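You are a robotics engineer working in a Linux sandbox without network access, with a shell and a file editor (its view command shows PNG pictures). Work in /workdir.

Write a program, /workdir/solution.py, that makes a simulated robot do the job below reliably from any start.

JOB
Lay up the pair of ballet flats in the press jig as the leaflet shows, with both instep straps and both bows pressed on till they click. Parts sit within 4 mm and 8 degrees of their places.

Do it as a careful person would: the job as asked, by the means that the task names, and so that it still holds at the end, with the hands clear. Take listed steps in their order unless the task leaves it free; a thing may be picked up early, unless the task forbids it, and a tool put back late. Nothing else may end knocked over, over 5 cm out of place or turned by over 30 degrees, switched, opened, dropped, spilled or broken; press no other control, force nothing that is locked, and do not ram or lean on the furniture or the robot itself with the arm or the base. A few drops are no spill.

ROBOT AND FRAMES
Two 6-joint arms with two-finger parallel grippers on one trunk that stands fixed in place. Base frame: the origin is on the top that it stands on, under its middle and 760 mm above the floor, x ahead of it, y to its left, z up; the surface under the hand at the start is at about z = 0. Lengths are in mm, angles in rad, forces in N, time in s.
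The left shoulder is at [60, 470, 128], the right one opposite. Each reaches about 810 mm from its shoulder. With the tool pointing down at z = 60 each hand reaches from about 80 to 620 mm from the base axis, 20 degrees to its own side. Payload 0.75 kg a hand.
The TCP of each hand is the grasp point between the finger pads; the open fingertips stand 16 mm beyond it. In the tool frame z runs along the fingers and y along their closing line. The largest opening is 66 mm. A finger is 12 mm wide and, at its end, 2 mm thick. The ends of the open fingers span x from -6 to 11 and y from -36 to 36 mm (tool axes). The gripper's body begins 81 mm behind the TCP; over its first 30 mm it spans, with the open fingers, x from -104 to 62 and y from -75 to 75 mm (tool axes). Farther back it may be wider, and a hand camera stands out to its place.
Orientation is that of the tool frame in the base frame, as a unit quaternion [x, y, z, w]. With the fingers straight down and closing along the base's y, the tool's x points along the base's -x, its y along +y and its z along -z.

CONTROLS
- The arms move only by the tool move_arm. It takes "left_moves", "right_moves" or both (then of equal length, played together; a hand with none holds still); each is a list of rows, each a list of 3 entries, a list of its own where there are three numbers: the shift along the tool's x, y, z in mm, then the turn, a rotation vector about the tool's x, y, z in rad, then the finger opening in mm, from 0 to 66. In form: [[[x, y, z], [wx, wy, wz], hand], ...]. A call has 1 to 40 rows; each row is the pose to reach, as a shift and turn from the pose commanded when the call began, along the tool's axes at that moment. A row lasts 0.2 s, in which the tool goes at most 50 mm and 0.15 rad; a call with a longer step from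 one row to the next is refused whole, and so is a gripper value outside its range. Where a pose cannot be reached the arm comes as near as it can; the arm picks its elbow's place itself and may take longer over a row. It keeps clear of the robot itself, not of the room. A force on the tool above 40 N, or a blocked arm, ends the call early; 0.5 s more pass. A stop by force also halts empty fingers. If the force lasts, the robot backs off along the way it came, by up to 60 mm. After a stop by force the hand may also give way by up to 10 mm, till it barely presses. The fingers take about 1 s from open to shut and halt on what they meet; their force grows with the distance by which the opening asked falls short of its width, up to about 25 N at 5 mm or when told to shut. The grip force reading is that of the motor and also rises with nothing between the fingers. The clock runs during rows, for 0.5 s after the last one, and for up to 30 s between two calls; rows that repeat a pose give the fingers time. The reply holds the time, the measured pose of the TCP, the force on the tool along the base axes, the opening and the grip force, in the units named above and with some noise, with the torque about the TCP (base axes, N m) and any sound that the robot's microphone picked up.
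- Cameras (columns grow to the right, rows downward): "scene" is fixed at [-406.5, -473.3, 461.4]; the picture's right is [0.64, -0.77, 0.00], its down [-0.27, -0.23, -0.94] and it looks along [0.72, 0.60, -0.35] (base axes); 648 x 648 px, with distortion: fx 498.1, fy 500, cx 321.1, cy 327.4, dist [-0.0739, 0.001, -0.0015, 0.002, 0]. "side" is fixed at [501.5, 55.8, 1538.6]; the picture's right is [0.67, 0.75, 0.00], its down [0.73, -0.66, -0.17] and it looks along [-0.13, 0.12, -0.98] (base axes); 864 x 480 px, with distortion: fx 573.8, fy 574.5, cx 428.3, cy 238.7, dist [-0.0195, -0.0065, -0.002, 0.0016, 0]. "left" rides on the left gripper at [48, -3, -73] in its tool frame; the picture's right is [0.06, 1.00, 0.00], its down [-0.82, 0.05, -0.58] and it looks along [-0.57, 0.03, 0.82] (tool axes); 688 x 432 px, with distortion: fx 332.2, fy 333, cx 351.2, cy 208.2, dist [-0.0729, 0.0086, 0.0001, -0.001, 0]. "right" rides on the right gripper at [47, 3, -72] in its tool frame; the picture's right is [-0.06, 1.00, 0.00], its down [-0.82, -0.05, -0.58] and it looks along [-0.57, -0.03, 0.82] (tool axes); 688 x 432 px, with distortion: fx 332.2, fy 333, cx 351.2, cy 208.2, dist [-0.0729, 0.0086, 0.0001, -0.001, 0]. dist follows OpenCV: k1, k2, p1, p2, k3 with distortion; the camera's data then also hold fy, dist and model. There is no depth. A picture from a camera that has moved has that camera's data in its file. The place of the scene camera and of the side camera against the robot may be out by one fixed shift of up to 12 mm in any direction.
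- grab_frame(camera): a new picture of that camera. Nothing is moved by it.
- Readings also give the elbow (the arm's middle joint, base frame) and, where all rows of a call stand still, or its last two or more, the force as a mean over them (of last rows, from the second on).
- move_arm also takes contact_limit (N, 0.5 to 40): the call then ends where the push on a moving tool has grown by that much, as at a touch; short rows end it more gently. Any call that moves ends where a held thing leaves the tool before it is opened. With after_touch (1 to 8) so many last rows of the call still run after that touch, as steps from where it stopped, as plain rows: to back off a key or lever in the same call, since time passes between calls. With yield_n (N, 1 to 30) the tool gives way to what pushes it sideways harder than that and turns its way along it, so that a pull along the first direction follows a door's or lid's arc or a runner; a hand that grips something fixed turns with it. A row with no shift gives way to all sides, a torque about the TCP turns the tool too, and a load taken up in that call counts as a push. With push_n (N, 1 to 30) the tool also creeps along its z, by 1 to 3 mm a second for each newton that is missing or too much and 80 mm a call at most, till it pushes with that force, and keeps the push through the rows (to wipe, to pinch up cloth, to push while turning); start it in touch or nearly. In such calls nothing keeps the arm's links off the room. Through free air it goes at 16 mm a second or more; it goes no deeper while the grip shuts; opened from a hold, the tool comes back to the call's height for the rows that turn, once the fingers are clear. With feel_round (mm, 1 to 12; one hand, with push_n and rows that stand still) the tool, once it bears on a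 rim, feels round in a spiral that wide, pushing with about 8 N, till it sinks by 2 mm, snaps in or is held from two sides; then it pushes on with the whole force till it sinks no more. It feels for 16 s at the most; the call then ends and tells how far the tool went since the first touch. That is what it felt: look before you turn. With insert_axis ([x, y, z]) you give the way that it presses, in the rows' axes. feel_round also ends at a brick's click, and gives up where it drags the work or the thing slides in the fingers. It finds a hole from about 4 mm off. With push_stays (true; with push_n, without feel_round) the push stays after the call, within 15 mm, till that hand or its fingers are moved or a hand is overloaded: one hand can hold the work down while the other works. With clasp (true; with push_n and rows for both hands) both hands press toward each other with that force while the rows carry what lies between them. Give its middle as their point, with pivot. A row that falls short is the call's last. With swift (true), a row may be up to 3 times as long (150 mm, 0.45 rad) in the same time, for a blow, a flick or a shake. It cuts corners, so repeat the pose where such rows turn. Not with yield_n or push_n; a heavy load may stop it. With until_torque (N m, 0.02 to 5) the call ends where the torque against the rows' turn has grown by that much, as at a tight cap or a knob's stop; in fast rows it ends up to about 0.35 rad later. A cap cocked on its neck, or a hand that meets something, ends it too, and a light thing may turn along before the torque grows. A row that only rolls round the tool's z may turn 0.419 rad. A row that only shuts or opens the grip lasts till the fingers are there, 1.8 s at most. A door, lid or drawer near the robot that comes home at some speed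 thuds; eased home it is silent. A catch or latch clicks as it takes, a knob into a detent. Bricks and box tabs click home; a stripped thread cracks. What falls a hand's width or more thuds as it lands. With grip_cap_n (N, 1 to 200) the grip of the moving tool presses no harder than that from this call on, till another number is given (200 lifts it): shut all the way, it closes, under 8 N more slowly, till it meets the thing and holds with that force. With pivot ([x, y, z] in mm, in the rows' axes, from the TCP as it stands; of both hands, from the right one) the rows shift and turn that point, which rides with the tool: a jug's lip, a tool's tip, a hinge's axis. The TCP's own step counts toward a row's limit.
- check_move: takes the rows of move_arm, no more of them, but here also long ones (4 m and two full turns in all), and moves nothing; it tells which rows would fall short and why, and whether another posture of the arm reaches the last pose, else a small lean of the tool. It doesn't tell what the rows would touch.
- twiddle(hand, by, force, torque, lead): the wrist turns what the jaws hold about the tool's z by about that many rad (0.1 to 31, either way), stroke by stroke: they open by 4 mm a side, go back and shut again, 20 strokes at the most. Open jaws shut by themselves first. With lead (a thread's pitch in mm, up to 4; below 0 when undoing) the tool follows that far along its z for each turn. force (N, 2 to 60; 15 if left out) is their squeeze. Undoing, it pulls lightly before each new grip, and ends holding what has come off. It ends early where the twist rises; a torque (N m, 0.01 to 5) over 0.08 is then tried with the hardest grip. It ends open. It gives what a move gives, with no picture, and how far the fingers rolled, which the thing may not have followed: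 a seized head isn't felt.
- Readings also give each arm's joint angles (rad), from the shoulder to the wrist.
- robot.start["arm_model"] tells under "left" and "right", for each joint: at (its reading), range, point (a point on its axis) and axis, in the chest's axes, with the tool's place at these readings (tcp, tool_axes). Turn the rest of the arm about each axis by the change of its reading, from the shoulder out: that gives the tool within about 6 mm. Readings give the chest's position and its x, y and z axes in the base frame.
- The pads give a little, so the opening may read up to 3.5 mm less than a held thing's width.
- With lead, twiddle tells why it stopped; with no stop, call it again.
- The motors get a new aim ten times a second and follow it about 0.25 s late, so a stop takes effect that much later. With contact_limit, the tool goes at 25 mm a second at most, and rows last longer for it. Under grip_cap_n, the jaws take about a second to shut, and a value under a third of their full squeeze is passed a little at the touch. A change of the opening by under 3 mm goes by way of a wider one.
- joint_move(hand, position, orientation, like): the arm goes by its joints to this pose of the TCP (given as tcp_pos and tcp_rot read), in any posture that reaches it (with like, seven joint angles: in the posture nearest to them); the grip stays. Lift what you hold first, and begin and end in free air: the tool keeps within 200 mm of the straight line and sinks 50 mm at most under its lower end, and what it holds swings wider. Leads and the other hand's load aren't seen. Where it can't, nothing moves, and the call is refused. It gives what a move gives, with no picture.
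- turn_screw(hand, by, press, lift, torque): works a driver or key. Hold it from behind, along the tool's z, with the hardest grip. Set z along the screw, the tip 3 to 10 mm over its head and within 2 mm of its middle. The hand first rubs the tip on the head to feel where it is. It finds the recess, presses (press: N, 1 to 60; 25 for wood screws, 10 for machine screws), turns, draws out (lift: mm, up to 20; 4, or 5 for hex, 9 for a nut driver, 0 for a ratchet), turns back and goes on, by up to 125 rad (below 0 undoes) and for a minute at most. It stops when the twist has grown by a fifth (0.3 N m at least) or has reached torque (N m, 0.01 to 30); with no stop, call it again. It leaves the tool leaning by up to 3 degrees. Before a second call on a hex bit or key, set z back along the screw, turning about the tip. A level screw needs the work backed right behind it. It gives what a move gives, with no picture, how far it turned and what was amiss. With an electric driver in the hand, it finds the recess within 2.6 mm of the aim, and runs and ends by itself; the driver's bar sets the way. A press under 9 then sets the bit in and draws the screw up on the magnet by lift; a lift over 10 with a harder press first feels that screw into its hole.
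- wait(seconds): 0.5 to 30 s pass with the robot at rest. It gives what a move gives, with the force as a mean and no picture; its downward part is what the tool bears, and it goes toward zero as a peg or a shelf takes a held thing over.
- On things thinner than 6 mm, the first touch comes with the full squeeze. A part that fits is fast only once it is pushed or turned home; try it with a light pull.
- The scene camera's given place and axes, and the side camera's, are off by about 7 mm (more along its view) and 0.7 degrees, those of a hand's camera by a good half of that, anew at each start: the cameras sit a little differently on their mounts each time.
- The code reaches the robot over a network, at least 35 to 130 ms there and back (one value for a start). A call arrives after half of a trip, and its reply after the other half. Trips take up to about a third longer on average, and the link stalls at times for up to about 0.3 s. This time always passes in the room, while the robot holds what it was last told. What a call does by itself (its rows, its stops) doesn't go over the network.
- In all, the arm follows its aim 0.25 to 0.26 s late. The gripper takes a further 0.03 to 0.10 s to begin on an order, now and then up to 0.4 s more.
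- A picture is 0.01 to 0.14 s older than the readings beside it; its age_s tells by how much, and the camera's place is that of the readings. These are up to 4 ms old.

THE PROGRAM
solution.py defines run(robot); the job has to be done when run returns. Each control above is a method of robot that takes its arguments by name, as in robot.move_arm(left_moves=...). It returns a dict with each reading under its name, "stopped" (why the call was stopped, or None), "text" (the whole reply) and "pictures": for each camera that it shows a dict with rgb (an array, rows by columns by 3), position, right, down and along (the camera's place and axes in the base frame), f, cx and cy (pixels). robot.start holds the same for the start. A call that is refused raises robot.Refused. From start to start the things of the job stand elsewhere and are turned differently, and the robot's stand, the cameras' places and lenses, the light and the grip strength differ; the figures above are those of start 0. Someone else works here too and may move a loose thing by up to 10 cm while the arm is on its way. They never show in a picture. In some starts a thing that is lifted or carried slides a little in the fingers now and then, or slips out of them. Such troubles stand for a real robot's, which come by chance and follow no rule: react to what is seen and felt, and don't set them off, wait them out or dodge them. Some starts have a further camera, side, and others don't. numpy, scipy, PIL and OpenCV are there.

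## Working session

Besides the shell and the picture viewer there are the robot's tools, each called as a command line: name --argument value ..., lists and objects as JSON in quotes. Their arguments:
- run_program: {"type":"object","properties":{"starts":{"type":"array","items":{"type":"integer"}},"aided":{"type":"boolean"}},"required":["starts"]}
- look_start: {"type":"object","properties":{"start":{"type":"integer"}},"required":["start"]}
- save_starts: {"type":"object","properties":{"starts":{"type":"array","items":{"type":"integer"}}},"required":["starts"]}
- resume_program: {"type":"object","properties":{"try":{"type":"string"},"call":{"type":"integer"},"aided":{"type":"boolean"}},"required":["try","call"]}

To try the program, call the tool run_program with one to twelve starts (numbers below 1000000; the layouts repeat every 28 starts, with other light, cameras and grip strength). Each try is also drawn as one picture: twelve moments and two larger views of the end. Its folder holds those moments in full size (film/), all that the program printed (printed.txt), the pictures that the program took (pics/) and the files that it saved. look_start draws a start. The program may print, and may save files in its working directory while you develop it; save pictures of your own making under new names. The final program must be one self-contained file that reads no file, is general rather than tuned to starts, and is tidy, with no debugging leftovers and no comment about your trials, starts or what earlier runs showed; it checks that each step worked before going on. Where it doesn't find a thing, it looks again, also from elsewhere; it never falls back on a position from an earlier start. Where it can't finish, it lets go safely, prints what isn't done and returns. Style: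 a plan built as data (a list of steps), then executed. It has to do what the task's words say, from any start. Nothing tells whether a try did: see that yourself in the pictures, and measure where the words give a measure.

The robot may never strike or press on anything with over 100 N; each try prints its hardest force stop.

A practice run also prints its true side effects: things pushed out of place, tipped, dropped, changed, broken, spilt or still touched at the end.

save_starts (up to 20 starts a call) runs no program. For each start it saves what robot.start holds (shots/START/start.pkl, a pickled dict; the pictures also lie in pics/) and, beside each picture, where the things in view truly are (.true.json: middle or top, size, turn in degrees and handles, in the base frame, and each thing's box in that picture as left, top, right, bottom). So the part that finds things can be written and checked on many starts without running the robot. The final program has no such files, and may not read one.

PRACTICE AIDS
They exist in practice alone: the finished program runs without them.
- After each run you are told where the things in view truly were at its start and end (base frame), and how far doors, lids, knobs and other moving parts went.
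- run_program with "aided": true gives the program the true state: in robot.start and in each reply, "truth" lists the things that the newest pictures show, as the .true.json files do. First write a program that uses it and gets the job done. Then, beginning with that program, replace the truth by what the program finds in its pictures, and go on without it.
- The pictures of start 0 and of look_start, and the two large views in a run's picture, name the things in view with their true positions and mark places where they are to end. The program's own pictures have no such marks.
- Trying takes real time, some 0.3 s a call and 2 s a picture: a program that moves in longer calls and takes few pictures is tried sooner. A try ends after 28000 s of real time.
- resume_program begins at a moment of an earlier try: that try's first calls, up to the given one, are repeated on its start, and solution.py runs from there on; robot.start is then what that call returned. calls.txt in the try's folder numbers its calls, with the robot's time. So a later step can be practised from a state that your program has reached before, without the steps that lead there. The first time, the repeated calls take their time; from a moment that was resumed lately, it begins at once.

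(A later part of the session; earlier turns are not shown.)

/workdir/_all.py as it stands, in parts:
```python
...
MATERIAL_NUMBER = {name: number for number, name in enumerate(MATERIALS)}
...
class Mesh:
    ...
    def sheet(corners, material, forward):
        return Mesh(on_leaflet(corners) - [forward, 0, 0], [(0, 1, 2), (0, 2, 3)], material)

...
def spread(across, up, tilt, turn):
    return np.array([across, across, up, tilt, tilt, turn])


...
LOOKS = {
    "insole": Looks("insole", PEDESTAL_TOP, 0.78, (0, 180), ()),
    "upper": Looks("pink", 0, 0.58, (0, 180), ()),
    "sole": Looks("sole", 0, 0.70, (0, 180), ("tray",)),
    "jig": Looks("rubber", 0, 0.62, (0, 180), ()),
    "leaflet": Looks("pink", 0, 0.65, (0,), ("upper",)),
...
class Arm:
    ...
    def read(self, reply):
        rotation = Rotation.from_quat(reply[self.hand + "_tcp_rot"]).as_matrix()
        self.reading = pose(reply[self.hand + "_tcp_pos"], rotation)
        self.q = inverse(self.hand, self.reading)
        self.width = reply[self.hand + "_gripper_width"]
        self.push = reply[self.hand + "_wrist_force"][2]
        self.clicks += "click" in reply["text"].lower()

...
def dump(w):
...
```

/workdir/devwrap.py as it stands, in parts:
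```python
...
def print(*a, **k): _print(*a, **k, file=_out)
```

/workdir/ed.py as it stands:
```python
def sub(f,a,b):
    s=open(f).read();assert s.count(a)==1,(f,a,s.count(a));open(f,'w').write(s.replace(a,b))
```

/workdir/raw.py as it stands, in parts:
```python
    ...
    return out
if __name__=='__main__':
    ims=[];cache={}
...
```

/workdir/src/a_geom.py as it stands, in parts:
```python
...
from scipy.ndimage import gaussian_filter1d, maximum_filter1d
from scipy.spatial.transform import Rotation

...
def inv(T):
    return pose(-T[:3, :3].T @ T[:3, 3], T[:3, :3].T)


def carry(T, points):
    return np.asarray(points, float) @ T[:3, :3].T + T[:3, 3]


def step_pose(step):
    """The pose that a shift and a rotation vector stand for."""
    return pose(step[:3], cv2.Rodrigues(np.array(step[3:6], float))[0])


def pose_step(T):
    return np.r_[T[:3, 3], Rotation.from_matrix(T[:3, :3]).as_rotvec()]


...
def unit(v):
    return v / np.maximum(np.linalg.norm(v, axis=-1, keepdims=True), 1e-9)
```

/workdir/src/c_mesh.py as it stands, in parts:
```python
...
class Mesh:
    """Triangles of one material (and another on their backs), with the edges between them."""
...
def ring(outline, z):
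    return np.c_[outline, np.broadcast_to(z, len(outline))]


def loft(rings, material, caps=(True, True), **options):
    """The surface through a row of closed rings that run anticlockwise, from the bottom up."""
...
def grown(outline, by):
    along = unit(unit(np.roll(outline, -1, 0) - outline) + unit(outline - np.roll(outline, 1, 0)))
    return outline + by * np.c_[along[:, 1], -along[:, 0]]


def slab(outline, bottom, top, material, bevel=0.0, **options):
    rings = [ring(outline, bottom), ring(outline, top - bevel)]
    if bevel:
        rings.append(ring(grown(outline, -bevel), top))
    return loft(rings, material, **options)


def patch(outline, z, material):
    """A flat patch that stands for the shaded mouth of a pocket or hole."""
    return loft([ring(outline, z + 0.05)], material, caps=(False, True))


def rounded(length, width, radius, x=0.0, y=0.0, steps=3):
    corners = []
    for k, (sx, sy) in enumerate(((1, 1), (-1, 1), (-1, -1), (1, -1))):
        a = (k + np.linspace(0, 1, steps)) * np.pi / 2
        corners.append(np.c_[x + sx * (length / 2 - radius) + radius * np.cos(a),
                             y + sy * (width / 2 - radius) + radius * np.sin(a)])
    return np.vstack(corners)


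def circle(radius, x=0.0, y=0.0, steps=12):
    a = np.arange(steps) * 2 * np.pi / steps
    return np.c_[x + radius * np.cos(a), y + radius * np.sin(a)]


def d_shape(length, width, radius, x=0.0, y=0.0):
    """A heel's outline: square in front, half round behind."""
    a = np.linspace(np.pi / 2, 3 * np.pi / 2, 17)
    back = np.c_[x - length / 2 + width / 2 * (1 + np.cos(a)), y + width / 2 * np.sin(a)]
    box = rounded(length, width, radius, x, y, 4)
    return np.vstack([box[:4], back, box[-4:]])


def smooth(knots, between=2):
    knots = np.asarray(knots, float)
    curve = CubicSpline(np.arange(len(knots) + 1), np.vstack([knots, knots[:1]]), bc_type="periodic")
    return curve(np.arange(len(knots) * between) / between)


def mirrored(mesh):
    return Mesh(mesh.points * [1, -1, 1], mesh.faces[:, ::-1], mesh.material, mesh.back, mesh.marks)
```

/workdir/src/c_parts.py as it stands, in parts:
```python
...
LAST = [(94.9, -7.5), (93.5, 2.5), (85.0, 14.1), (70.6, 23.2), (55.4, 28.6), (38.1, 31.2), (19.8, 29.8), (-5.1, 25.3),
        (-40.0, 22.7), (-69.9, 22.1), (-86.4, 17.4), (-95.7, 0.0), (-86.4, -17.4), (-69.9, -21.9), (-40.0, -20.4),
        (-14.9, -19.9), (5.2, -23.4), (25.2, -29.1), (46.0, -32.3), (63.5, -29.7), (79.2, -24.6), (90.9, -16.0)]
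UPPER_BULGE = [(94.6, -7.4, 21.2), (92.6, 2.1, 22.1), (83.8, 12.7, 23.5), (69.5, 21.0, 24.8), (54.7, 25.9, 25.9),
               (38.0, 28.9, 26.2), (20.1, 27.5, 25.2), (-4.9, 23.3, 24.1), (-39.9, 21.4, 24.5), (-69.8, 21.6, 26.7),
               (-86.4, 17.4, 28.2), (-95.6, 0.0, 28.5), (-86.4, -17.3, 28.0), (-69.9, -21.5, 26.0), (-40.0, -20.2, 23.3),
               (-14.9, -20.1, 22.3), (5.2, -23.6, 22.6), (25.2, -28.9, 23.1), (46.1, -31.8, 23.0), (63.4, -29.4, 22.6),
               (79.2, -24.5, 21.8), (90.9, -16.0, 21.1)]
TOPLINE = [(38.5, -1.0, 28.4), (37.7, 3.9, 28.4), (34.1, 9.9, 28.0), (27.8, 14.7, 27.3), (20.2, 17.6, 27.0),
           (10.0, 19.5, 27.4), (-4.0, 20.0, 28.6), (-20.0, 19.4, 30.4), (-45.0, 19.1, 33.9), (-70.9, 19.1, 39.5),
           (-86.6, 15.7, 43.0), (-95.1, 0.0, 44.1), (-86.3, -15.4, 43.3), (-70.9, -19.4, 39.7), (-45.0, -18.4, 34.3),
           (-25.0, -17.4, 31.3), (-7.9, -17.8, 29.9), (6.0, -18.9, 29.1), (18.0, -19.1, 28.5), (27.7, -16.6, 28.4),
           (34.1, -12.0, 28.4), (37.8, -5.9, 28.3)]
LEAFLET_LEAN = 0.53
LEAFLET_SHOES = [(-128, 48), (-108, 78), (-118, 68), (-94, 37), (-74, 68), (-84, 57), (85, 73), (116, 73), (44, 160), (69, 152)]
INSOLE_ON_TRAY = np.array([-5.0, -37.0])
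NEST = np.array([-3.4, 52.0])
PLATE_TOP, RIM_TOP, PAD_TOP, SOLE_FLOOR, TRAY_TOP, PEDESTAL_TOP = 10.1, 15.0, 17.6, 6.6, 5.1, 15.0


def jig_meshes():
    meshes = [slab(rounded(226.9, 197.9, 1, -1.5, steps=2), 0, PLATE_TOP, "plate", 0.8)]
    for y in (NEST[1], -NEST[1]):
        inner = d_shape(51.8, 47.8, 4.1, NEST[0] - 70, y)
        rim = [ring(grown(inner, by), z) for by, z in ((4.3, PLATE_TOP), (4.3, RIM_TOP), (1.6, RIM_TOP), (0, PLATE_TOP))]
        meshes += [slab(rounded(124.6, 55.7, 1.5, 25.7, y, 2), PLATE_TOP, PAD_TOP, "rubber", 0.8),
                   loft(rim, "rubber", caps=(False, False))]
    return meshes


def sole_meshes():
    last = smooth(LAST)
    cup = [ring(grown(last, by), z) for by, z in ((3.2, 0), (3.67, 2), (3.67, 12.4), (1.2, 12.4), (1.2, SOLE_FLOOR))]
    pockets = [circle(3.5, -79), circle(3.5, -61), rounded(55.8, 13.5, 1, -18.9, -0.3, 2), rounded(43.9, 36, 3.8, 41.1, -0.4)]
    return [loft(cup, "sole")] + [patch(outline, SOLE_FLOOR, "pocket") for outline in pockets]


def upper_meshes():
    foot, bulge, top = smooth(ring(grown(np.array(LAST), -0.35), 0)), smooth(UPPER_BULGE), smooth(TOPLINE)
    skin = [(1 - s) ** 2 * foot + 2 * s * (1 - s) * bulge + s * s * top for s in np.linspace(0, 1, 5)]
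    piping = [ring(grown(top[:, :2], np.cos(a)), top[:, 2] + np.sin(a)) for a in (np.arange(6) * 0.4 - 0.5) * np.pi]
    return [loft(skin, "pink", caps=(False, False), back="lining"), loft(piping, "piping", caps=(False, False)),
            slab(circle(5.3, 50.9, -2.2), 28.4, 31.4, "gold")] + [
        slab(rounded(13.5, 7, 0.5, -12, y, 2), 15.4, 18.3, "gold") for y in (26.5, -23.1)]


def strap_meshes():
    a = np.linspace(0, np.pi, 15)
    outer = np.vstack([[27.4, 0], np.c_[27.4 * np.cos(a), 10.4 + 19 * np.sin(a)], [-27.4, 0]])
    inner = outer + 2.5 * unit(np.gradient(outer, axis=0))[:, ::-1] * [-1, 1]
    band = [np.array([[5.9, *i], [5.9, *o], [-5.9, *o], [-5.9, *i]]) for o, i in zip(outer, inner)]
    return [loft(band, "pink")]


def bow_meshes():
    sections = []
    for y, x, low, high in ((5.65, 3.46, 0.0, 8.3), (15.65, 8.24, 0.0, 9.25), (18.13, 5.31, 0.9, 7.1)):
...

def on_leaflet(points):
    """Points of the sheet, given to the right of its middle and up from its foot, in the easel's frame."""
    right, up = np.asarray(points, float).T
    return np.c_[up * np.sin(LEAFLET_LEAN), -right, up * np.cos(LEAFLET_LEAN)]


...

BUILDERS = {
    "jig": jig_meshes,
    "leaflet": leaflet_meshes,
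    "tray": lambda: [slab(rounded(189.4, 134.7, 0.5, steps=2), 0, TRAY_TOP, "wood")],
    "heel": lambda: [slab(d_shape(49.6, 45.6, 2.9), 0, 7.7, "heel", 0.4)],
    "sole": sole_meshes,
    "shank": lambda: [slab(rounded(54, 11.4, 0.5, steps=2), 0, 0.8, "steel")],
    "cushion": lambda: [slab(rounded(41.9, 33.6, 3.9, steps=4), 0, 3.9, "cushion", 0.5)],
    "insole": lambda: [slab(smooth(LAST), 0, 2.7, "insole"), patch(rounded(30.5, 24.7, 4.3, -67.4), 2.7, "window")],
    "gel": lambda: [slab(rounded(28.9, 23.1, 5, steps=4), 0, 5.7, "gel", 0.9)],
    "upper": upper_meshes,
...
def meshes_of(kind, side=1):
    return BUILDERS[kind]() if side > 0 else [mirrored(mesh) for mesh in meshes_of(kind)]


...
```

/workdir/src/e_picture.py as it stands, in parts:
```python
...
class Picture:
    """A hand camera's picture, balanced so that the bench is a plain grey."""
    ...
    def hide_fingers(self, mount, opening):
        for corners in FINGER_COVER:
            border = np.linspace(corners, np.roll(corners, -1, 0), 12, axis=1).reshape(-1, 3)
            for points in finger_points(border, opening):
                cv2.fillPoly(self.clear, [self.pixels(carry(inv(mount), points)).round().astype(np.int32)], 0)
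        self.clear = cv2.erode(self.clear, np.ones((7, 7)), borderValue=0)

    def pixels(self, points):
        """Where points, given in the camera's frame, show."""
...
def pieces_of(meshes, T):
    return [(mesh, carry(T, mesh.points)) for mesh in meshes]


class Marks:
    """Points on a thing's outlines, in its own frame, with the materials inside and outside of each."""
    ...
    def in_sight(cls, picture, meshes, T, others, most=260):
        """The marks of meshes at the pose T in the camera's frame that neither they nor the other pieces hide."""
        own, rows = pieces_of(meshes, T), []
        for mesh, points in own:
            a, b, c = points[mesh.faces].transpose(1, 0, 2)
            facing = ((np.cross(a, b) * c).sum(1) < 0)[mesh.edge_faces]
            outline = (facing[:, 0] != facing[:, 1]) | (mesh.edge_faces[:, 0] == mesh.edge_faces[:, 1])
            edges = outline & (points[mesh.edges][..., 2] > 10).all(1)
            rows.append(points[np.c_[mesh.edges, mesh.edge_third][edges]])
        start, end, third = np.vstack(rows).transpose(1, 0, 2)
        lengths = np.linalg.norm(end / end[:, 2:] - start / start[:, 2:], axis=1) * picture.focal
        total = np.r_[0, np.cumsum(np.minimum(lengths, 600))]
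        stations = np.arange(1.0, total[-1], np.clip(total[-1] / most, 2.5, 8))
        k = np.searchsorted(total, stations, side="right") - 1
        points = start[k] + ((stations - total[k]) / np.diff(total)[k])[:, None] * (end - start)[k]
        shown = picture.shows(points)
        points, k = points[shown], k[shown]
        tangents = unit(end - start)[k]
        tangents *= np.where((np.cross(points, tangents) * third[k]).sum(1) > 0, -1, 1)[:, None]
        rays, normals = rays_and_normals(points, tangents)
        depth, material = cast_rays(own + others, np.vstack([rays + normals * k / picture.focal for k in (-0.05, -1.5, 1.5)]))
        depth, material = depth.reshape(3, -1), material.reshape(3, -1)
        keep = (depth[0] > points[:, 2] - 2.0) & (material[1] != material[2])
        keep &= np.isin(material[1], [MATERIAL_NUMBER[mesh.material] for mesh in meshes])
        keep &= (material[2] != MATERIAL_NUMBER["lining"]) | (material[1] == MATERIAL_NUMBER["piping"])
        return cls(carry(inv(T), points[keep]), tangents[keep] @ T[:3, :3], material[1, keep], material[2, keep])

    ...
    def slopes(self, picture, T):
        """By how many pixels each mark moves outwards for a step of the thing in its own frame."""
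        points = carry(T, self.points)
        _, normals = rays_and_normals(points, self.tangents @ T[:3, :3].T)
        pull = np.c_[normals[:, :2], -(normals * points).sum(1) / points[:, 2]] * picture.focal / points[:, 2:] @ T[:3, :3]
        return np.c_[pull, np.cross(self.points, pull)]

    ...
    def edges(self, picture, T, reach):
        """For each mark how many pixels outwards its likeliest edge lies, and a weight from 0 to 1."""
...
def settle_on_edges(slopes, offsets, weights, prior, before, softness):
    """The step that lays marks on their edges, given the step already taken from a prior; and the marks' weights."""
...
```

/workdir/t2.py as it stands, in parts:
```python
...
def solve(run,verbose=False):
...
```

```bash
cd /workdir; cat > e.py <<'E'
from ed import sub
sub('src/a_geom.py','from scipy.spatial.transform','from scipy.spatial import Delaunay\nfrom scipy.spatial.transform')
sub('src/c_mesh.py','''def rounded(length''','''def pierced(outline, z, holes, material):
    """A flat face with holes in it."""
    holes = [np.linspace(hole, np.roll(hole, -1, 0), 3, endpoint=False, axis=1).reshape(-1, 2) for hole in holes]
    points = np.vstack([outline] + holes)
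    faces = Delaunay(points).simplices
    within = [[cv2.pointPolygonTest(np.float32(shape), centre, False) > 0 for centre in points[faces].mean(1).tolist()]
              for shape in [outline] + holes]
    return Mesh(ring(points, z), faces[np.sum(within, 0) == 1], material, marks=False)


def rounded(length''')
sub('src/c_mesh.py','def smooth(knots, between=2)','def smooth(knots, between=3)')
sub('src/e_picture.py','''        for mesh, points in own:
            a, b, c''','''        for mesh, points in (piece for piece in own if piece[0].marks):
            a, b, c''')
sub('src/e_picture.py','''            rows.append(points[np.c_[mesh.edges, mesh.edge_third][edges]])''','''            rows.append(points[np.c_[mesh.edges, mesh.edge_third][edges]])''')
E
python3 e.py
python3 - <<'E'
import re
s=open('/workdir/src/c_parts.py').read()
head,rest=s.split('LEAFLET_LEAN =')
head=re.sub(r'(?<=[(\s])(-?\d+\.\d)(?=[,)])',r'§\1',head)
a=rest.index('NEST =');b=rest.index('def on_leaflet')
new='''NEST = np.array([-3.4, 52.0])
PLATE_TOP, RIM_TOP, PAD_TOP, TRAY_TOP, PEDESTAL_TOP = §10.0, §15.0, §17.8, §5.0, 15.0
POCKET_FLOOR, SOLE_FLOOR, SOLE_TOP, INSOLE_TOP, LEDGE_TOP, STUD_TOP = §3.0, §7.0, §13.5, §2.9, §18.6, §31.6
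HEEL_X, SHANK_X, CUSHION_X, GEL_X = §-73.4, §-18.9, §41.1, §-67.4
LEDGES, STUD = (§-12.0, §1.7), (§50.9, §-2.2)


def jig_meshes():
    meshes = [slab(rounded(§226.9, §197.9, 1, §-1.5, steps=2), 0, PLATE_TOP, "plate", §0.8)]
    for y in (NEST[1], -NEST[1]):
        inner = d_shape(§51.8, §47.8, §4.1, HEEL_X, y)
        rim = outset(inner, ((§4.3, PLATE_TOP), (§4.3, RIM_TOP), (§1.6, RIM_TOP), (0, PLATE_TOP)))
        meshes += [slab(rounded(§124.6, §55.7, 1.5, §25.7, y, 2), PLATE_TOP, PAD_TOP, "rubber", §0.8),
                   loft(rim, "rubber", caps=(False, False))]
    return meshes


def sole_meshes():
    last, inside = smooth(LAST), §1.2
    wall = outset(last, ((§3.2, 0), (§3.7, 2), (§3.7, SOLE_TOP - 1), (§3.0, SOLE_TOP), (§1.8, SOLE_TOP), (inside, SOLE_FLOOR)))
    pockets = [circle(§3.5, §-79.0, steps=8), circle(§3.5, §-61.0, steps=8), rounded(§55.8, §13.5, §1.5, SHANK_X, §-0.1, 2),
               rounded(§43.9, §36.0, §3.8, CUSHION_X, §-0.1)]
    return [loft(wall, "sole", caps=(True, False)), pierced(grown(last, inside), SOLE_FLOOR, pockets, "sole")] + [
        loft(outset(outline, ((-0.2, POCKET_FLOOR), (0, SOLE_FLOOR))), "pocket", caps=(True, False)) for outline in pockets]


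def insole_meshes():
    return [slab(smooth(LAST), 0, INSOLE_TOP, "insole", §0.3), patch(rounded(§30.5, §24.7, §4.3, GEL_X), INSOLE_TOP, "window")]


def upper_meshes():
    last, bulge, top = smooth(LAST), smooth(UPPER_BULGE), smooth(TOPLINE)
    foot, hem = outset(last, ((§-0.3, 0), (§-1.8, 0)))
    skin = [(1 - s) ** 2 * foot + 2 * s * (1 - s) * bulge + s * s * top for s in np.linspace(0, 1, 6)]
    tube = [(§1.2 * np.cos(a), top[:, 2] + §1.2 * np.sin(a)) for a in np.linspace(-0.5, 1.5, 7) * np.pi]
    pin = outset(circle(§1.7, *STUD), ((0, STUD_TOP), (0, STUD_TOP + §2.0), (-1, STUD_TOP + §3.2)))
    return [loft(skin, "pink", caps=(False, False), back="lining"), loft([hem, foot], "lining", caps=(False, False)),
            loft(outset(top[:, :2], tube), "piping", caps=(False, False)), loft(pin, "gold"),
            slab(circle(§5.3, *STUD, 16), §29.0, STUD_TOP, "gold", §0.4)] + [
        slab(rounded(§13.5, 7, 0.5, LEDGES[0], LEDGES[1] + y * §24.8, 2), §15.6, LEDGE_TOP, "gold", §0.4) for y in (1, -1)]


def strap_meshes():
    half = np.array([(§27.4, 0), (§27.4, §5.0), (§27.4, §10.4), (§26.7, §14.6), (§24.7, §18.6), (§21.4, §22.2), (§17.1, §25.3), (§11.9, §27.5),
                     (§6.1, §28.9)])
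    outer = np.vstack([half, [(0, §29.4)], half[::-1] * [-1, 1]])
    inner = outer + §2.5 * unit(np.gradient(outer, axis=0))[:, ::-1] * [-1, 1]
    x = §5.9
    return [loft([np.array([[x, *i], [x, *o], [-x, *o], [-x, *i]]) for o, i in zip(outer, inner)], "pink")]


def bow_meshes():
    half = np.array([(§2.8, §4.6), (§8.6, §16.2), (§7.2, §18.0)])
    plan = np.vstack([half, [(0, §18.9)], half[::-1] * [-1, 1]])
    wing = loft(outset(plan, ((§-0.3, 0), (0, §1.0), (0, §6.5), (§-1.2, §8.5))), "ribbon")
    knot = outset(circle(§5.0, steps=16), ((§-0.4, 0), (0, 1), (0, §8.3), (§-0.5, §9.4), (§-1.5, §10.0)))
    return [wing, mirrored(wing), loft(knot, "gold")]


'''
rest=rest[:a]+new+rest[b:]
rest=rest.replace('rounded(189.4, 134.7,','rounded(§189.4, §134.7,').replace('d_shape(49.6, 45.6, 2.9), 0, 7.7, "heel", 0.4','d_shape(§49.6, §45.6, §2.9), 0, §7.9, "heel", §0.4')
rest=rest.replace('rounded(54, 11.4, 0.5, steps=2), 0, 0.8,','rounded(§54.0, §11.6, 0.5, steps=2), 0, §1.5,').replace('rounded(41.9, 33.6, 3.9, steps=4), 0, 3.9, "cushion", 0.5','rounded(§41.9, §33.6, §3.9, steps=4), 0, §3.9, "cushion", §0.5')
rest=re.sub(r'"insole": lambda.*\n','"insole": insole_meshes,\n',rest).replace('rounded(28.9, 23.1, 5, steps=4), 0, 5.7, "gel", 0.9','rounded(§28.9, §23.1, §5.0, steps=4), 0, §5.8, "gel", §0.9')
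open('/workdir/parts_t.py','w').write(head+'LEAFLET_LEAN ='+rest)
E
cat > e.py <<'E'
from ed import sub
sub('src/c_mesh.py','''def slab(outline''','''def outset(outline, steps):
    """Rings that follow an outline, each by so much farther out and at its height."""
    return [ring(grown(outline, by), z) for by, z in steps]


def slab(outline''')
sub('src/c_mesh.py','''    rings = [ring(outline, bottom), ring(outline, top - bevel)]
    if bevel:
        rings.append(ring(grown(outline, -bevel), top))
    return loft(rings, material, **options)''','''    return loft(outset(outline, [(0, bottom), (0, top - bevel)] + [(-bevel, top)] * bool(bevel)), material, **options)''')
sub('src/e_picture.py','''        keep &= (material[2] != MATERIAL_NUMBER["lining"]) | (material[1] == MATERIAL_NUMBER["piping"])
''','''        keep &= (material[2] != MATERIAL_NUMBER["lining"]) | (material[1] != MATERIAL_NUMBER["pink"])
''')
E
python3 e.py
cat > ba.py <<'E'
# shape refinement: every number marked in parts_t.py is fitted to the edges in many pictures
import re,sys,glob,pickle,time
from rp import *
import rp
TEXT=open('/workdir/parts_t.py').read();PAT=r'§(-?\d+\.\d+)'
P0=np.array([float(v) for v in re.findall(PAT,TEXT)]);LINE=[TEXT[:m.start()].count('\n') for m in re.finditer(PAT,TEXT)]
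def text_of(P,mark='',d=1):
    it=iter(P);return re.sub(PAT,lambda m:mark+('%.*f'%(d,next(it))).replace('-0.0','0.0' if d==1 else '-0.0'),TEXT)
it=iter(range(len(P0)));CODE=compile(re.sub(PAT,lambda m:f'_P[{next(it)}]',TEXT),'t','exec')
class Lite:
    def __init__(s,points,faces,material,back=None,marks=True): s.points=np.asarray(points,float);s.faces=np.asarray(faces);s.material=material;s.back=back;s.marks=marks
KINDS=['jig','tray','heel','sole','shank','cushion','insole','gel','upper','strap','bow']
def build(P,kinds=KINDS,lite=False):
    g=dict(rp.__dict__,_P=P);old=rp.Mesh
    if lite: rp.Mesh=g['Mesh']=Lite
    try: exec(CODE,g);return {k:g['BUILDERS'][k]() for k in kinds}
    finally: rp.Mesh=old
def derivs(P):
    V0={k:np.vstack([m.points for m in ms]) for k,ms in build(P,lite=True).items()};D={k:{} for k in KINDS}
    for j in range(len(P)):
        Q=P.copy();Q[j]+=0.02
        for k,ms in build(Q,['sole','insole','upper'] if j<44 else ['upper'] if j<176 else KINDS,True).items():
            d=(np.vstack([m.points for m in ms])-V0[k])/0.02
            if np.abs(d).max()>1e-5: D[k][j]=d
    return {k:(np.array(list(d)),np.array(list(d.values()),np.float32)) for k,d in D.items()}
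def locate(meshes,pts):
    base=np.cumsum([0]+[len(m.points) for m in meshes]);V=np.vstack([m.points for m in meshes]);E=np.vstack([m.edges+b for m,b in zip(meshes,base) if m.marks])
    a,d=V[E[:,0]],V[E[:,1]]-V[E[:,0]];dd=(d*d).sum(1)+1e-9
    t=np.clip((pts@d.T-(a*d).sum(1))/dd,0,1);r=(pts**2).sum(1)[:,None]-2*pts@a.T+(a*a).sum(1)-2*t*(pts@d.T-(a*d).sum(1))+t*t*dd
    k=r.argmin(1);return E[k],t[np.arange(len(k)),k]
def load(pat='ba/*.pkl'):
    R=[r for f in sorted(glob.glob(pat)) for r in pickle.load(open(f,'rb'))]
    for r in R:
        for i in r['items']: i['T0']=i['T'].copy();i['use']=i['kind'] in KINDS and i['q']>0.68*LOOKS[i['kind']].quality and i['n']>25 and i['sur']<20 and not i['covered']
    return R
def picture_of(r):
    p=Picture(dict(r['data'],rgb=np.ascontiguousarray(cv2.imdecode(r['data']['rgb'],1)[...,::-1])),r['cast']);p.hide_fingers(r['mount'],r['opening']);return p
def both(M): return {(k,s):ms if s>0 else [mirrored(m) for m in ms] for k,ms in dict(M,leaflet=meshes_of('leaflet')).items() for s in (1,-1)}
def work(args):
    R,P,D,reach,kinds=args;M=both(build(P));N=len(P);H=np.zeros((N,N));g=np.zeros(N);stats={};store=[]
    for ri,r in enumerate(R):
        if not any(i['use'] and i['kind'] in kinds for i in r['items']): continue
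        pic=picture_of(r);pcs=[pieces_of(M[i['kind'],i['side']],i['T']) for i in r['items']]
        for n,i in enumerate(r['items']):
            if not i['use'] or i['kind'] not in kinds: continue
            ms=M[i['kind'],i['side']];T=i['T'];m=Marks.in_sight(pic,ms,T,[p for k,ps in enumerate(pcs) if k!=n for p in ps],most=500)
            if len(m.points)<15: continue
            S=m.slopes(pic,T);off,w=m.edges(pic,T,reach);dist=carry(T,m.points)[:,2]
            prior=np.diag((spread(2,2,.04,.02) if i['held'] else spread(.6,.3,.004,.008))**-2.)*4;before=pose_step(inv(i['T0'])@T)
            step,rob=settle_on_edges(S,off,w,prior,before,0.6*reach)
            ed,t=locate(ms,m.points);idx,dV=D[i['kind']];dp=(dV[:,ed[:,0]]*(1-t)[:,None]+dV[:,ed[:,1]]*t[:,None])*[1,i['side'],1]
            J=(dp*S[:,:3]).sum(2).T;rob=rob*np.minimum(1,(dist/110)**2)
            A=np.linalg.inv(S.T@(S*rob[:,None])+prior);B=J.T@(S*rob[:,None]);b=S.T@(rob*off)-prior@before
            H[np.ix_(idx,idx)]+=J.T@(J*rob[:,None])-B@A@B.T;g[idx]+=J.T@(rob*off)-B@A@b
            store.append((ri,n,A@b,A@B.T,idx));left=off-S@step
            stats.setdefault((i['kind'],i['held']),[]).append(np.mean(np.minimum(w/0.4,1)*np.exp(-0.5*(left/0.9)**2)))
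    return H,g,stats,store
def adjust(R,P,reach,kinds=KINDS,sd=0.6):
    import multiprocessing as mp
    D=derivs(P);halves=[R[::2],R[1::2]]
    with mp.Pool(2) as pool: out=pool.map(work,[(h,P,D,reach,kinds) for h in halves])
    H=sum(o[0] for o in out);g=sum(o[1] for o in out);W=np.eye(len(P))*10/sd**2;H=H+W;g=g+W@(P0-P)
    for a,c,lam in((0,2,10),(44,3,30),(110,3,30)):
        Dm=np.kron(np.roll(np.eye(22),1,0)+np.roll(np.eye(22),-1,0)-2*np.eye(22),np.eye(c));A=lam*Dm.T@Dm;sl=slice(a,a+22*c);H[sl,sl]+=A;g[sl]+=A@(P0-P)[sl]
    x=np.linalg.solve(H,g);st={}
    for h,o in zip(halves,out):
        for ri,n,s,K,idx in o[3]: h[ri]['items'][n]['T']=h[ri]['items'][n]['T']@step_pose(s-K@x[idx])
        for k,v in o[2].items(): st.setdefault(k,[]).extend(v)
    print(reach,'step %.2f'%np.abs(x).max(),' '.join(f"{k[0]}{'*'*k[1]}:{np.mean(v):.2f}" for k,v in sorted(st.items())),flush=True)
    return P+x
def view(r,P,box=None,k=3,kinds=KINDS):
    M=both(build(P));pic=picture_of(r);W,H=pic.size;x0,y0,x1,y1=box or (0,0,W,H);pcs=[pieces_of(M[i['kind'],i['side']],i['T']) for i in r['items']]
    im=np.clip(pic.rgb[...,::-1],0,255).astype(np.uint8)[::-1,::-1][y0:y1,x0:x1];im=cv2.resize(((im/255.)**.7*255).astype(np.uint8),None,fx=k,fy=k,interpolation=cv2.INTER_CUBIC)
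    for n,i in enumerate(r['items']):
        if i['kind'] in kinds:
            m=Marks.in_sight(pic,M[i['kind'],i['side']],i['T'],[p for kk,ps in enumerate(pcs) if kk!=n for p in ps],most=900)
            if not len(m.points): continue
            off,w=m.edges(pic,i['T'],3);ok=np.minimum(w/0.4,1)*np.exp(-0.5*(off/0.9)**2)
            for u,o in zip(((np.array([W-1,H-1])-pic.pixels(carry(i['T'],m.points))-[x0,y0])+.5)*k-.5,ok): cv2.circle(im,(int(u[0]*8),int(u[1]*8)),12,(0,255,0) if o>.5 else (0,0,255),-1,cv2.LINE_AA,3)
    cv2.putText(im,f"{r['run'][-2:]}:{r['n']}",(5,20),0,.6,(0,255,255),2);return im
if __name__=='__main__':
    R=load(sys.argv[1]);P=P0.copy();print(len(R),len(P))
    for reach in eval(sys.argv[2]): P=adjust(R,P,reach)
    pickle.dump((P,[[i['T'] for i in r['items']] for r in R]),open('ba_out.pkl','wb'));open('parts_new.py','w').write(text_of(P,'§'))
E
python3 - <<'E'
import re
open('/workdir/src/c_parts.py','w').write(open('/workdir/parts_t.py').read().replace('§',''))
E
export OMP_NUM_THREADS=1 OPENBLAS_NUM_THREADS=1; time python3 ba.py 'ba/013*' "(4,3,3,2,2,2)"; diff parts_t.py parts_new.py | grep '^>' | sed 's/§//g'
```

```text
327 303
4 step 0.75 bow:0.72 bow*:0.55 cushion:0.84 cushion*:0.85 gel:0.90 gel*:0.93 heel:0.79 heel*:0.89 insole:0.83 insole*:0.88 jig:0.77 shank:0.79 shank*:0.90 sole:0.71 sole*:0.83 strap:0.92 strap*:0.53 tray:0.91 upper:0.65 upper*:0.62
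3 step 0.35 bow:0.77 bow*:0.65 cushion:0.88 cushion*:0.87 gel:0.91 gel*:0.94 heel:0.81 heel*:0.90 insole:0.86 insole*:0.91 jig:0.83 shank:0.85 shank*:0.91 sole:0.79 sole*:0.91 strap:0.94 strap*:0.56 tray:0.92 upper:0.71 upper*:0.70
3 step 0.21 bow:0.78 bow*:0.69 cushion:0.89 cushion*:0.88 gel:0.91 gel*:0.94 heel:0.82 heel*:0.90 insole:0.88 insole*:0.92 jig:0.83 shank:0.86 shank*:0.91 sole:0.81 sole*:0.92 strap:0.94 strap*:0.56 tray:0.92 upper:0.72 upper*:0.71
2 step 0.14 bow:0.78 bow*:0.71 cushion:0.90 cushion*:0.88 gel:0.91 gel*:0.94 heel:0.82 heel*:0.91 insole:0.89 insole*:0.92 jig:0.84 shank:0.85 shank*:0.91 sole:0.82 sole*:0.92 strap:0.94 strap*:0.56 tray:0.91 upper:0.73 upper*:0.72
2 step 0.10 bow:0.78 bow*:0.72 cushion:0.90 cushion*:0.88 gel:0.91 gel*:0.94 heel:0.82 heel*:0.91 insole:0.89 insole*:0.92 jig:0.84 shank:0.86 shank*:0.91 sole:0.82 sole*:0.92 strap:0.94 strap*:0.55 tray:0.92 upper:0.74 upper*:0.72
2 step 0.09 bow:0.78 bow*:0.73 cushion:0.90 cushion*:0.88 gel:0.91 gel*:0.94 heel:0.82 heel*:0.91 insole:0.89 insole*:0.92 jig:0.84 shank:0.86 shank*:0.91 sole:0.83 sole*:0.93 strap:0.94 strap*:0.56 tray:0.91 upper:0.74 upper*:0.71
> LAST = [(94.5, -7.4), (93.2, 2.4), (84.8, 13.9), (70.5, 23.0), (55.4, 28.5), (38.2, 31.0), (19.8, 29.6), (-5.3, 25.2),
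>         (-39.7, 22.7), (-69.3, 21.9), (-87.7, 16.1), (-94.9, 0.0), (-87.8, -16.0), (-68.9, -21.6), (-39.8, -20.1),
>         (-15.5, -19.5), (5.6, -23.1), (25.5, -28.8), (45.6, -31.9), (63.5, -29.5), (79.0, -24.4), (90.6, -15.9)]
> UPPER_BULGE = [(94.5, -7.4, 21.1), (92.5, 2.0, 22.0), (83.7, 12.6, 23.4), (69.4, 20.8, 24.7), (54.6, 25.7, 25.8),
>                (38.0, 28.8, 26.2), (20.1, 27.5, 25.3), (-4.9, 23.3, 24.1), (-39.9, 21.4, 24.5), (-69.8, 21.6, 26.7),
>                (-86.3, 17.4, 28.2), (-95.5, 0.0, 28.5), (-86.4, -17.3, 28.0), (-69.9, -21.5, 26.0), (-40.0, -20.2, 23.3),
>                (-14.9, -20.1, 22.3), (5.2, -23.6, 22.6), (25.2, -28.9, 23.1), (46.1, -31.7, 23.0), (63.4, -29.3, 22.5),
>                (79.1, -24.4, 21.7), (90.8, -15.9, 21.0)]
> TOPLINE = [(38.6, -1.0, 28.5), (37.7, 3.9, 28.4), (34.2, 10.0, 28.0), (27.9, 14.9, 27.4), (20.2, 17.7, 27.2),
>            (10.0, 19.6, 27.5), (-4.0, 20.0, 28.8), (-19.9, 19.3, 30.7), (-44.8, 18.9, 34.5), (-70.7, 18.8, 39.9),
>            (-86.6, 15.4, 43.0), (-95.0, -0.1, 44.0), (-86.4, -15.2, 43.2), (-70.9, -19.2, 39.5), (-45.1, -18.2, 34.2),
>            (-25.1, -17.1, 31.2), (-8.0, -17.8, 29.7), (5.9, -18.7, 29.4), (17.9, -18.8, 28.8), (27.6, -16.3, 28.7),
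>            (34.0, -11.8, 28.5), (37.9, -5.8, 28.5)]
> PLATE_TOP, RIM_TOP, PAD_TOP, TRAY_TOP, PEDESTAL_TOP = 10.0, 14.7, 17.3, 5.1, 15.0
> POCKET_FLOOR, SOLE_FLOOR, SOLE_TOP, INSOLE_TOP, LEDGE_TOP, STUD_TOP = 3.0, 6.5, 13.3, 2.4, 18.7, 31.5
> HEEL_X, SHANK_X, CUSHION_X, GEL_X = -73.4, -18.9, 41.2, -67.4
> LEDGES, STUD = (-11.9, 1.6), (51.0, -2.3)
>     meshes = [slab(rounded(226.5, 198.1, 1, -1.8, steps=2), 0, PLATE_TOP, "plate", 0.5)]
>         inner = d_shape(51.6, 47.8, 4.1, HEEL_X, y)
>         rim = outset(inner, ((4.4, PLATE_TOP), (4.2, RIM_TOP), (1.4, RIM_TOP), (0, PLATE_TOP)))
>         meshes += [slab(rounded(123.9, 55.2, 1.5, 25.5, y, 2), PLATE_TOP, PAD_TOP, "rubber", 0.4),
>     last, inside = smooth(LAST), 0.5
>     wall = outset(last, ((3.5, 0), (3.8, 2), (3.9, SOLE_TOP - 1), (3.2, SOLE_TOP), (2.4, SOLE_TOP), (inside, SOLE_FLOOR)))
>     pockets = [circle(3.7, -78.9, steps=8), circle(3.7, -60.9, steps=8), rounded(55.9, 13.5, 1.4, SHANK_X, -0.2, 2),
>                rounded(44.0, 36.0, 3.7, CUSHION_X, -0.4)]
>     return [slab(smooth(LAST), 0, INSOLE_TOP, "insole", -0.3), patch(rounded(30.7, 24.8, 4.4, GEL_X), INSOLE_TOP, "window")]
>     foot, hem = outset(last, ((0.1, 0), (-1.7, 0)))
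>     tube = [(0.9 * np.cos(a), top[:, 2] + 1.5 * np.sin(a)) for a in np.linspace(-0.5, 1.5, 7) * np.pi]
>     pin = outset(circle(1.9, *STUD), ((0, STUD_TOP), (0, STUD_TOP + 2.1), (-1, STUD_TOP + 3.2)))
>             slab(circle(5.4, *STUD, 16), 28.9, STUD_TOP, "gold", 0.4)] + [
>         slab(rounded(13.5, 7, 0.5, LEDGES[0], LEDGES[1] + y * 24.9, 2), 15.6, LEDGE_TOP, "gold", 0.3) for y in (1, -1)]
>     half = np.array([(27.3, 0), (27.3, 5.0), (27.4, 10.4), (26.8, 14.6), (24.9, 18.8), (21.7, 22.5), (17.2, 25.5), (12.0, 27.8),
>                      (6.1, 29.1)])
>     outer = np.vstack([half, [(0, 29.6)], half[::-1] * [-1, 1]])
>     inner = outer + 2.4 * unit(np.gradient(outer, axis=0))[:, ::-1] * [-1, 1]
>     half = np.array([(2.9, 5.1), (8.8, 15.5), (7.4, 17.9)])
>     plan = np.vstack([half, [(0, 18.8)], half[::-1] * [-1, 1]])
>     wing = loft(outset(plan, ((-0.9, 0), (0, 1.1), (0, 7.0), (-1.6, 9.1))), "ribbon")
>     knot = outset(circle(5.2, steps=16), ((-0.4, 0), (0, 1), (0, 7.8), (-0.9, 9.0), (-1.8, 9.8)))
>     "tray": lambda: [slab(rounded(189.6, 134.6, 0.5, steps=2), 0, TRAY_TOP, "wood")],
>     "heel": lambda: [slab(d_shape(49.9, 46.0, 3.2), 0, 7.6, "heel", 0.4)],
>     "shank": lambda: [slab(rounded(53.9, 11.4, 0.5, steps=2), 0, 1.0, "steel")],
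>     "cushion": lambda: [slab(rounded(41.5, 33.7, 3.7, steps=4), 0, 3.8, "cushion", 0.6)],
>     "gel": lambda: [slab(rounded(29.0, 23.1, 5.0, steps=4), 0, 5.7, "gel", 0.8)],
real	1m9.700s
user	1m58.515s
sys	0m1.757s
```

```bash
cd /workdir; cat > bv.py <<'E'
from ba import *
R=load(sys.argv[1]);P,Ts=pickle.load(open('ba_out.pkl','rb'))
for r,ts in zip(R,Ts):
    for i,T in zip(r['items'],ts): i['T']=T
if len(sys.argv)==2:
    for r in R:
        for i in r['items']:
            if i['held'] and i['kind'] in('strap','bow','upper'): print(r['run'][-2:],r['n'],i['kind'],round(i['q'],2),end='; ')
else:
    ims=[view([r for r in R if r['run'].endswith(str(s)) and r['n']==n][0],P,b,float(sys.argv[4])/(b[2]-b[0])) for s,n,b in eval(sys.argv[2])]
    H=max(i.shape[0] for i in ims);W=max(i.shape[1] for i in ims);sheet([np.pad(i,((0,H-i.shape[0]),(0,W-i.shape[1]),(0,0))) for i in ims],int(sys.argv[3]),'v/a.png',1)
E
python3 bv.py 'ba/013*'; python3 bv.py 'ba/013*' "[(29,115,(230,140,460,330)),(29,135,(250,140,440,330)),(30,105,(200,30,490,432)),(29,103,(190,30,500,432))]" 2 850
```

```text
29 103 upper 0.65; 29 104 upper 0.65; 29 105 upper 0.62; 29 106 upper 0.27; 29 109 upper 0.59; 29 110 upper 0.57; 29 111 upper 0.57; 29 112 upper 0.3; 29 115 strap 0.52; 29 129 strap 0.56; 29 130 strap 0.54; 29 135 bow 0.55; 29 136 bow 0.52; 29 137 bow 0.52; 29 141 bow 0.62; 29 142 bow 0.62; 29 143 bow 0.65; 29 144 bow 0.57; 29 145 bow 0.64; 29 146 bow 0.59; 29 147 bow 0.62; 30 105 upper 0.66; 30 106 upper 0.65; 30 107 upper 0.64; 30 108 upper 0.64; 30 109 upper 0.6; 30 110 upper 0.67; 32 101 upper 0.68; 32 102 upper 0.69; 32 103 upper 0.67; 32 104 upper 0.66; 32 109 upper 0.61; 32 110 upper 0.6; 32 111 upper 0.63; 32 112 upper 0.25; 32 115 strap 0.67; 32 116 strap 0.54; 32 117 strap 0.13; 32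 118 strap 0.32; 32 177 strap 0.57; 32 178 strap 0.46; 32 252 bow 0.64; 32 253 bow 0.64; 32 254 bow 0.32; 32 255 bow 0.67; 32 256 bow 0.68; 32 260 bow 0.58; 32 261 bow 0.57; 32 262 bow 0.55; 
```

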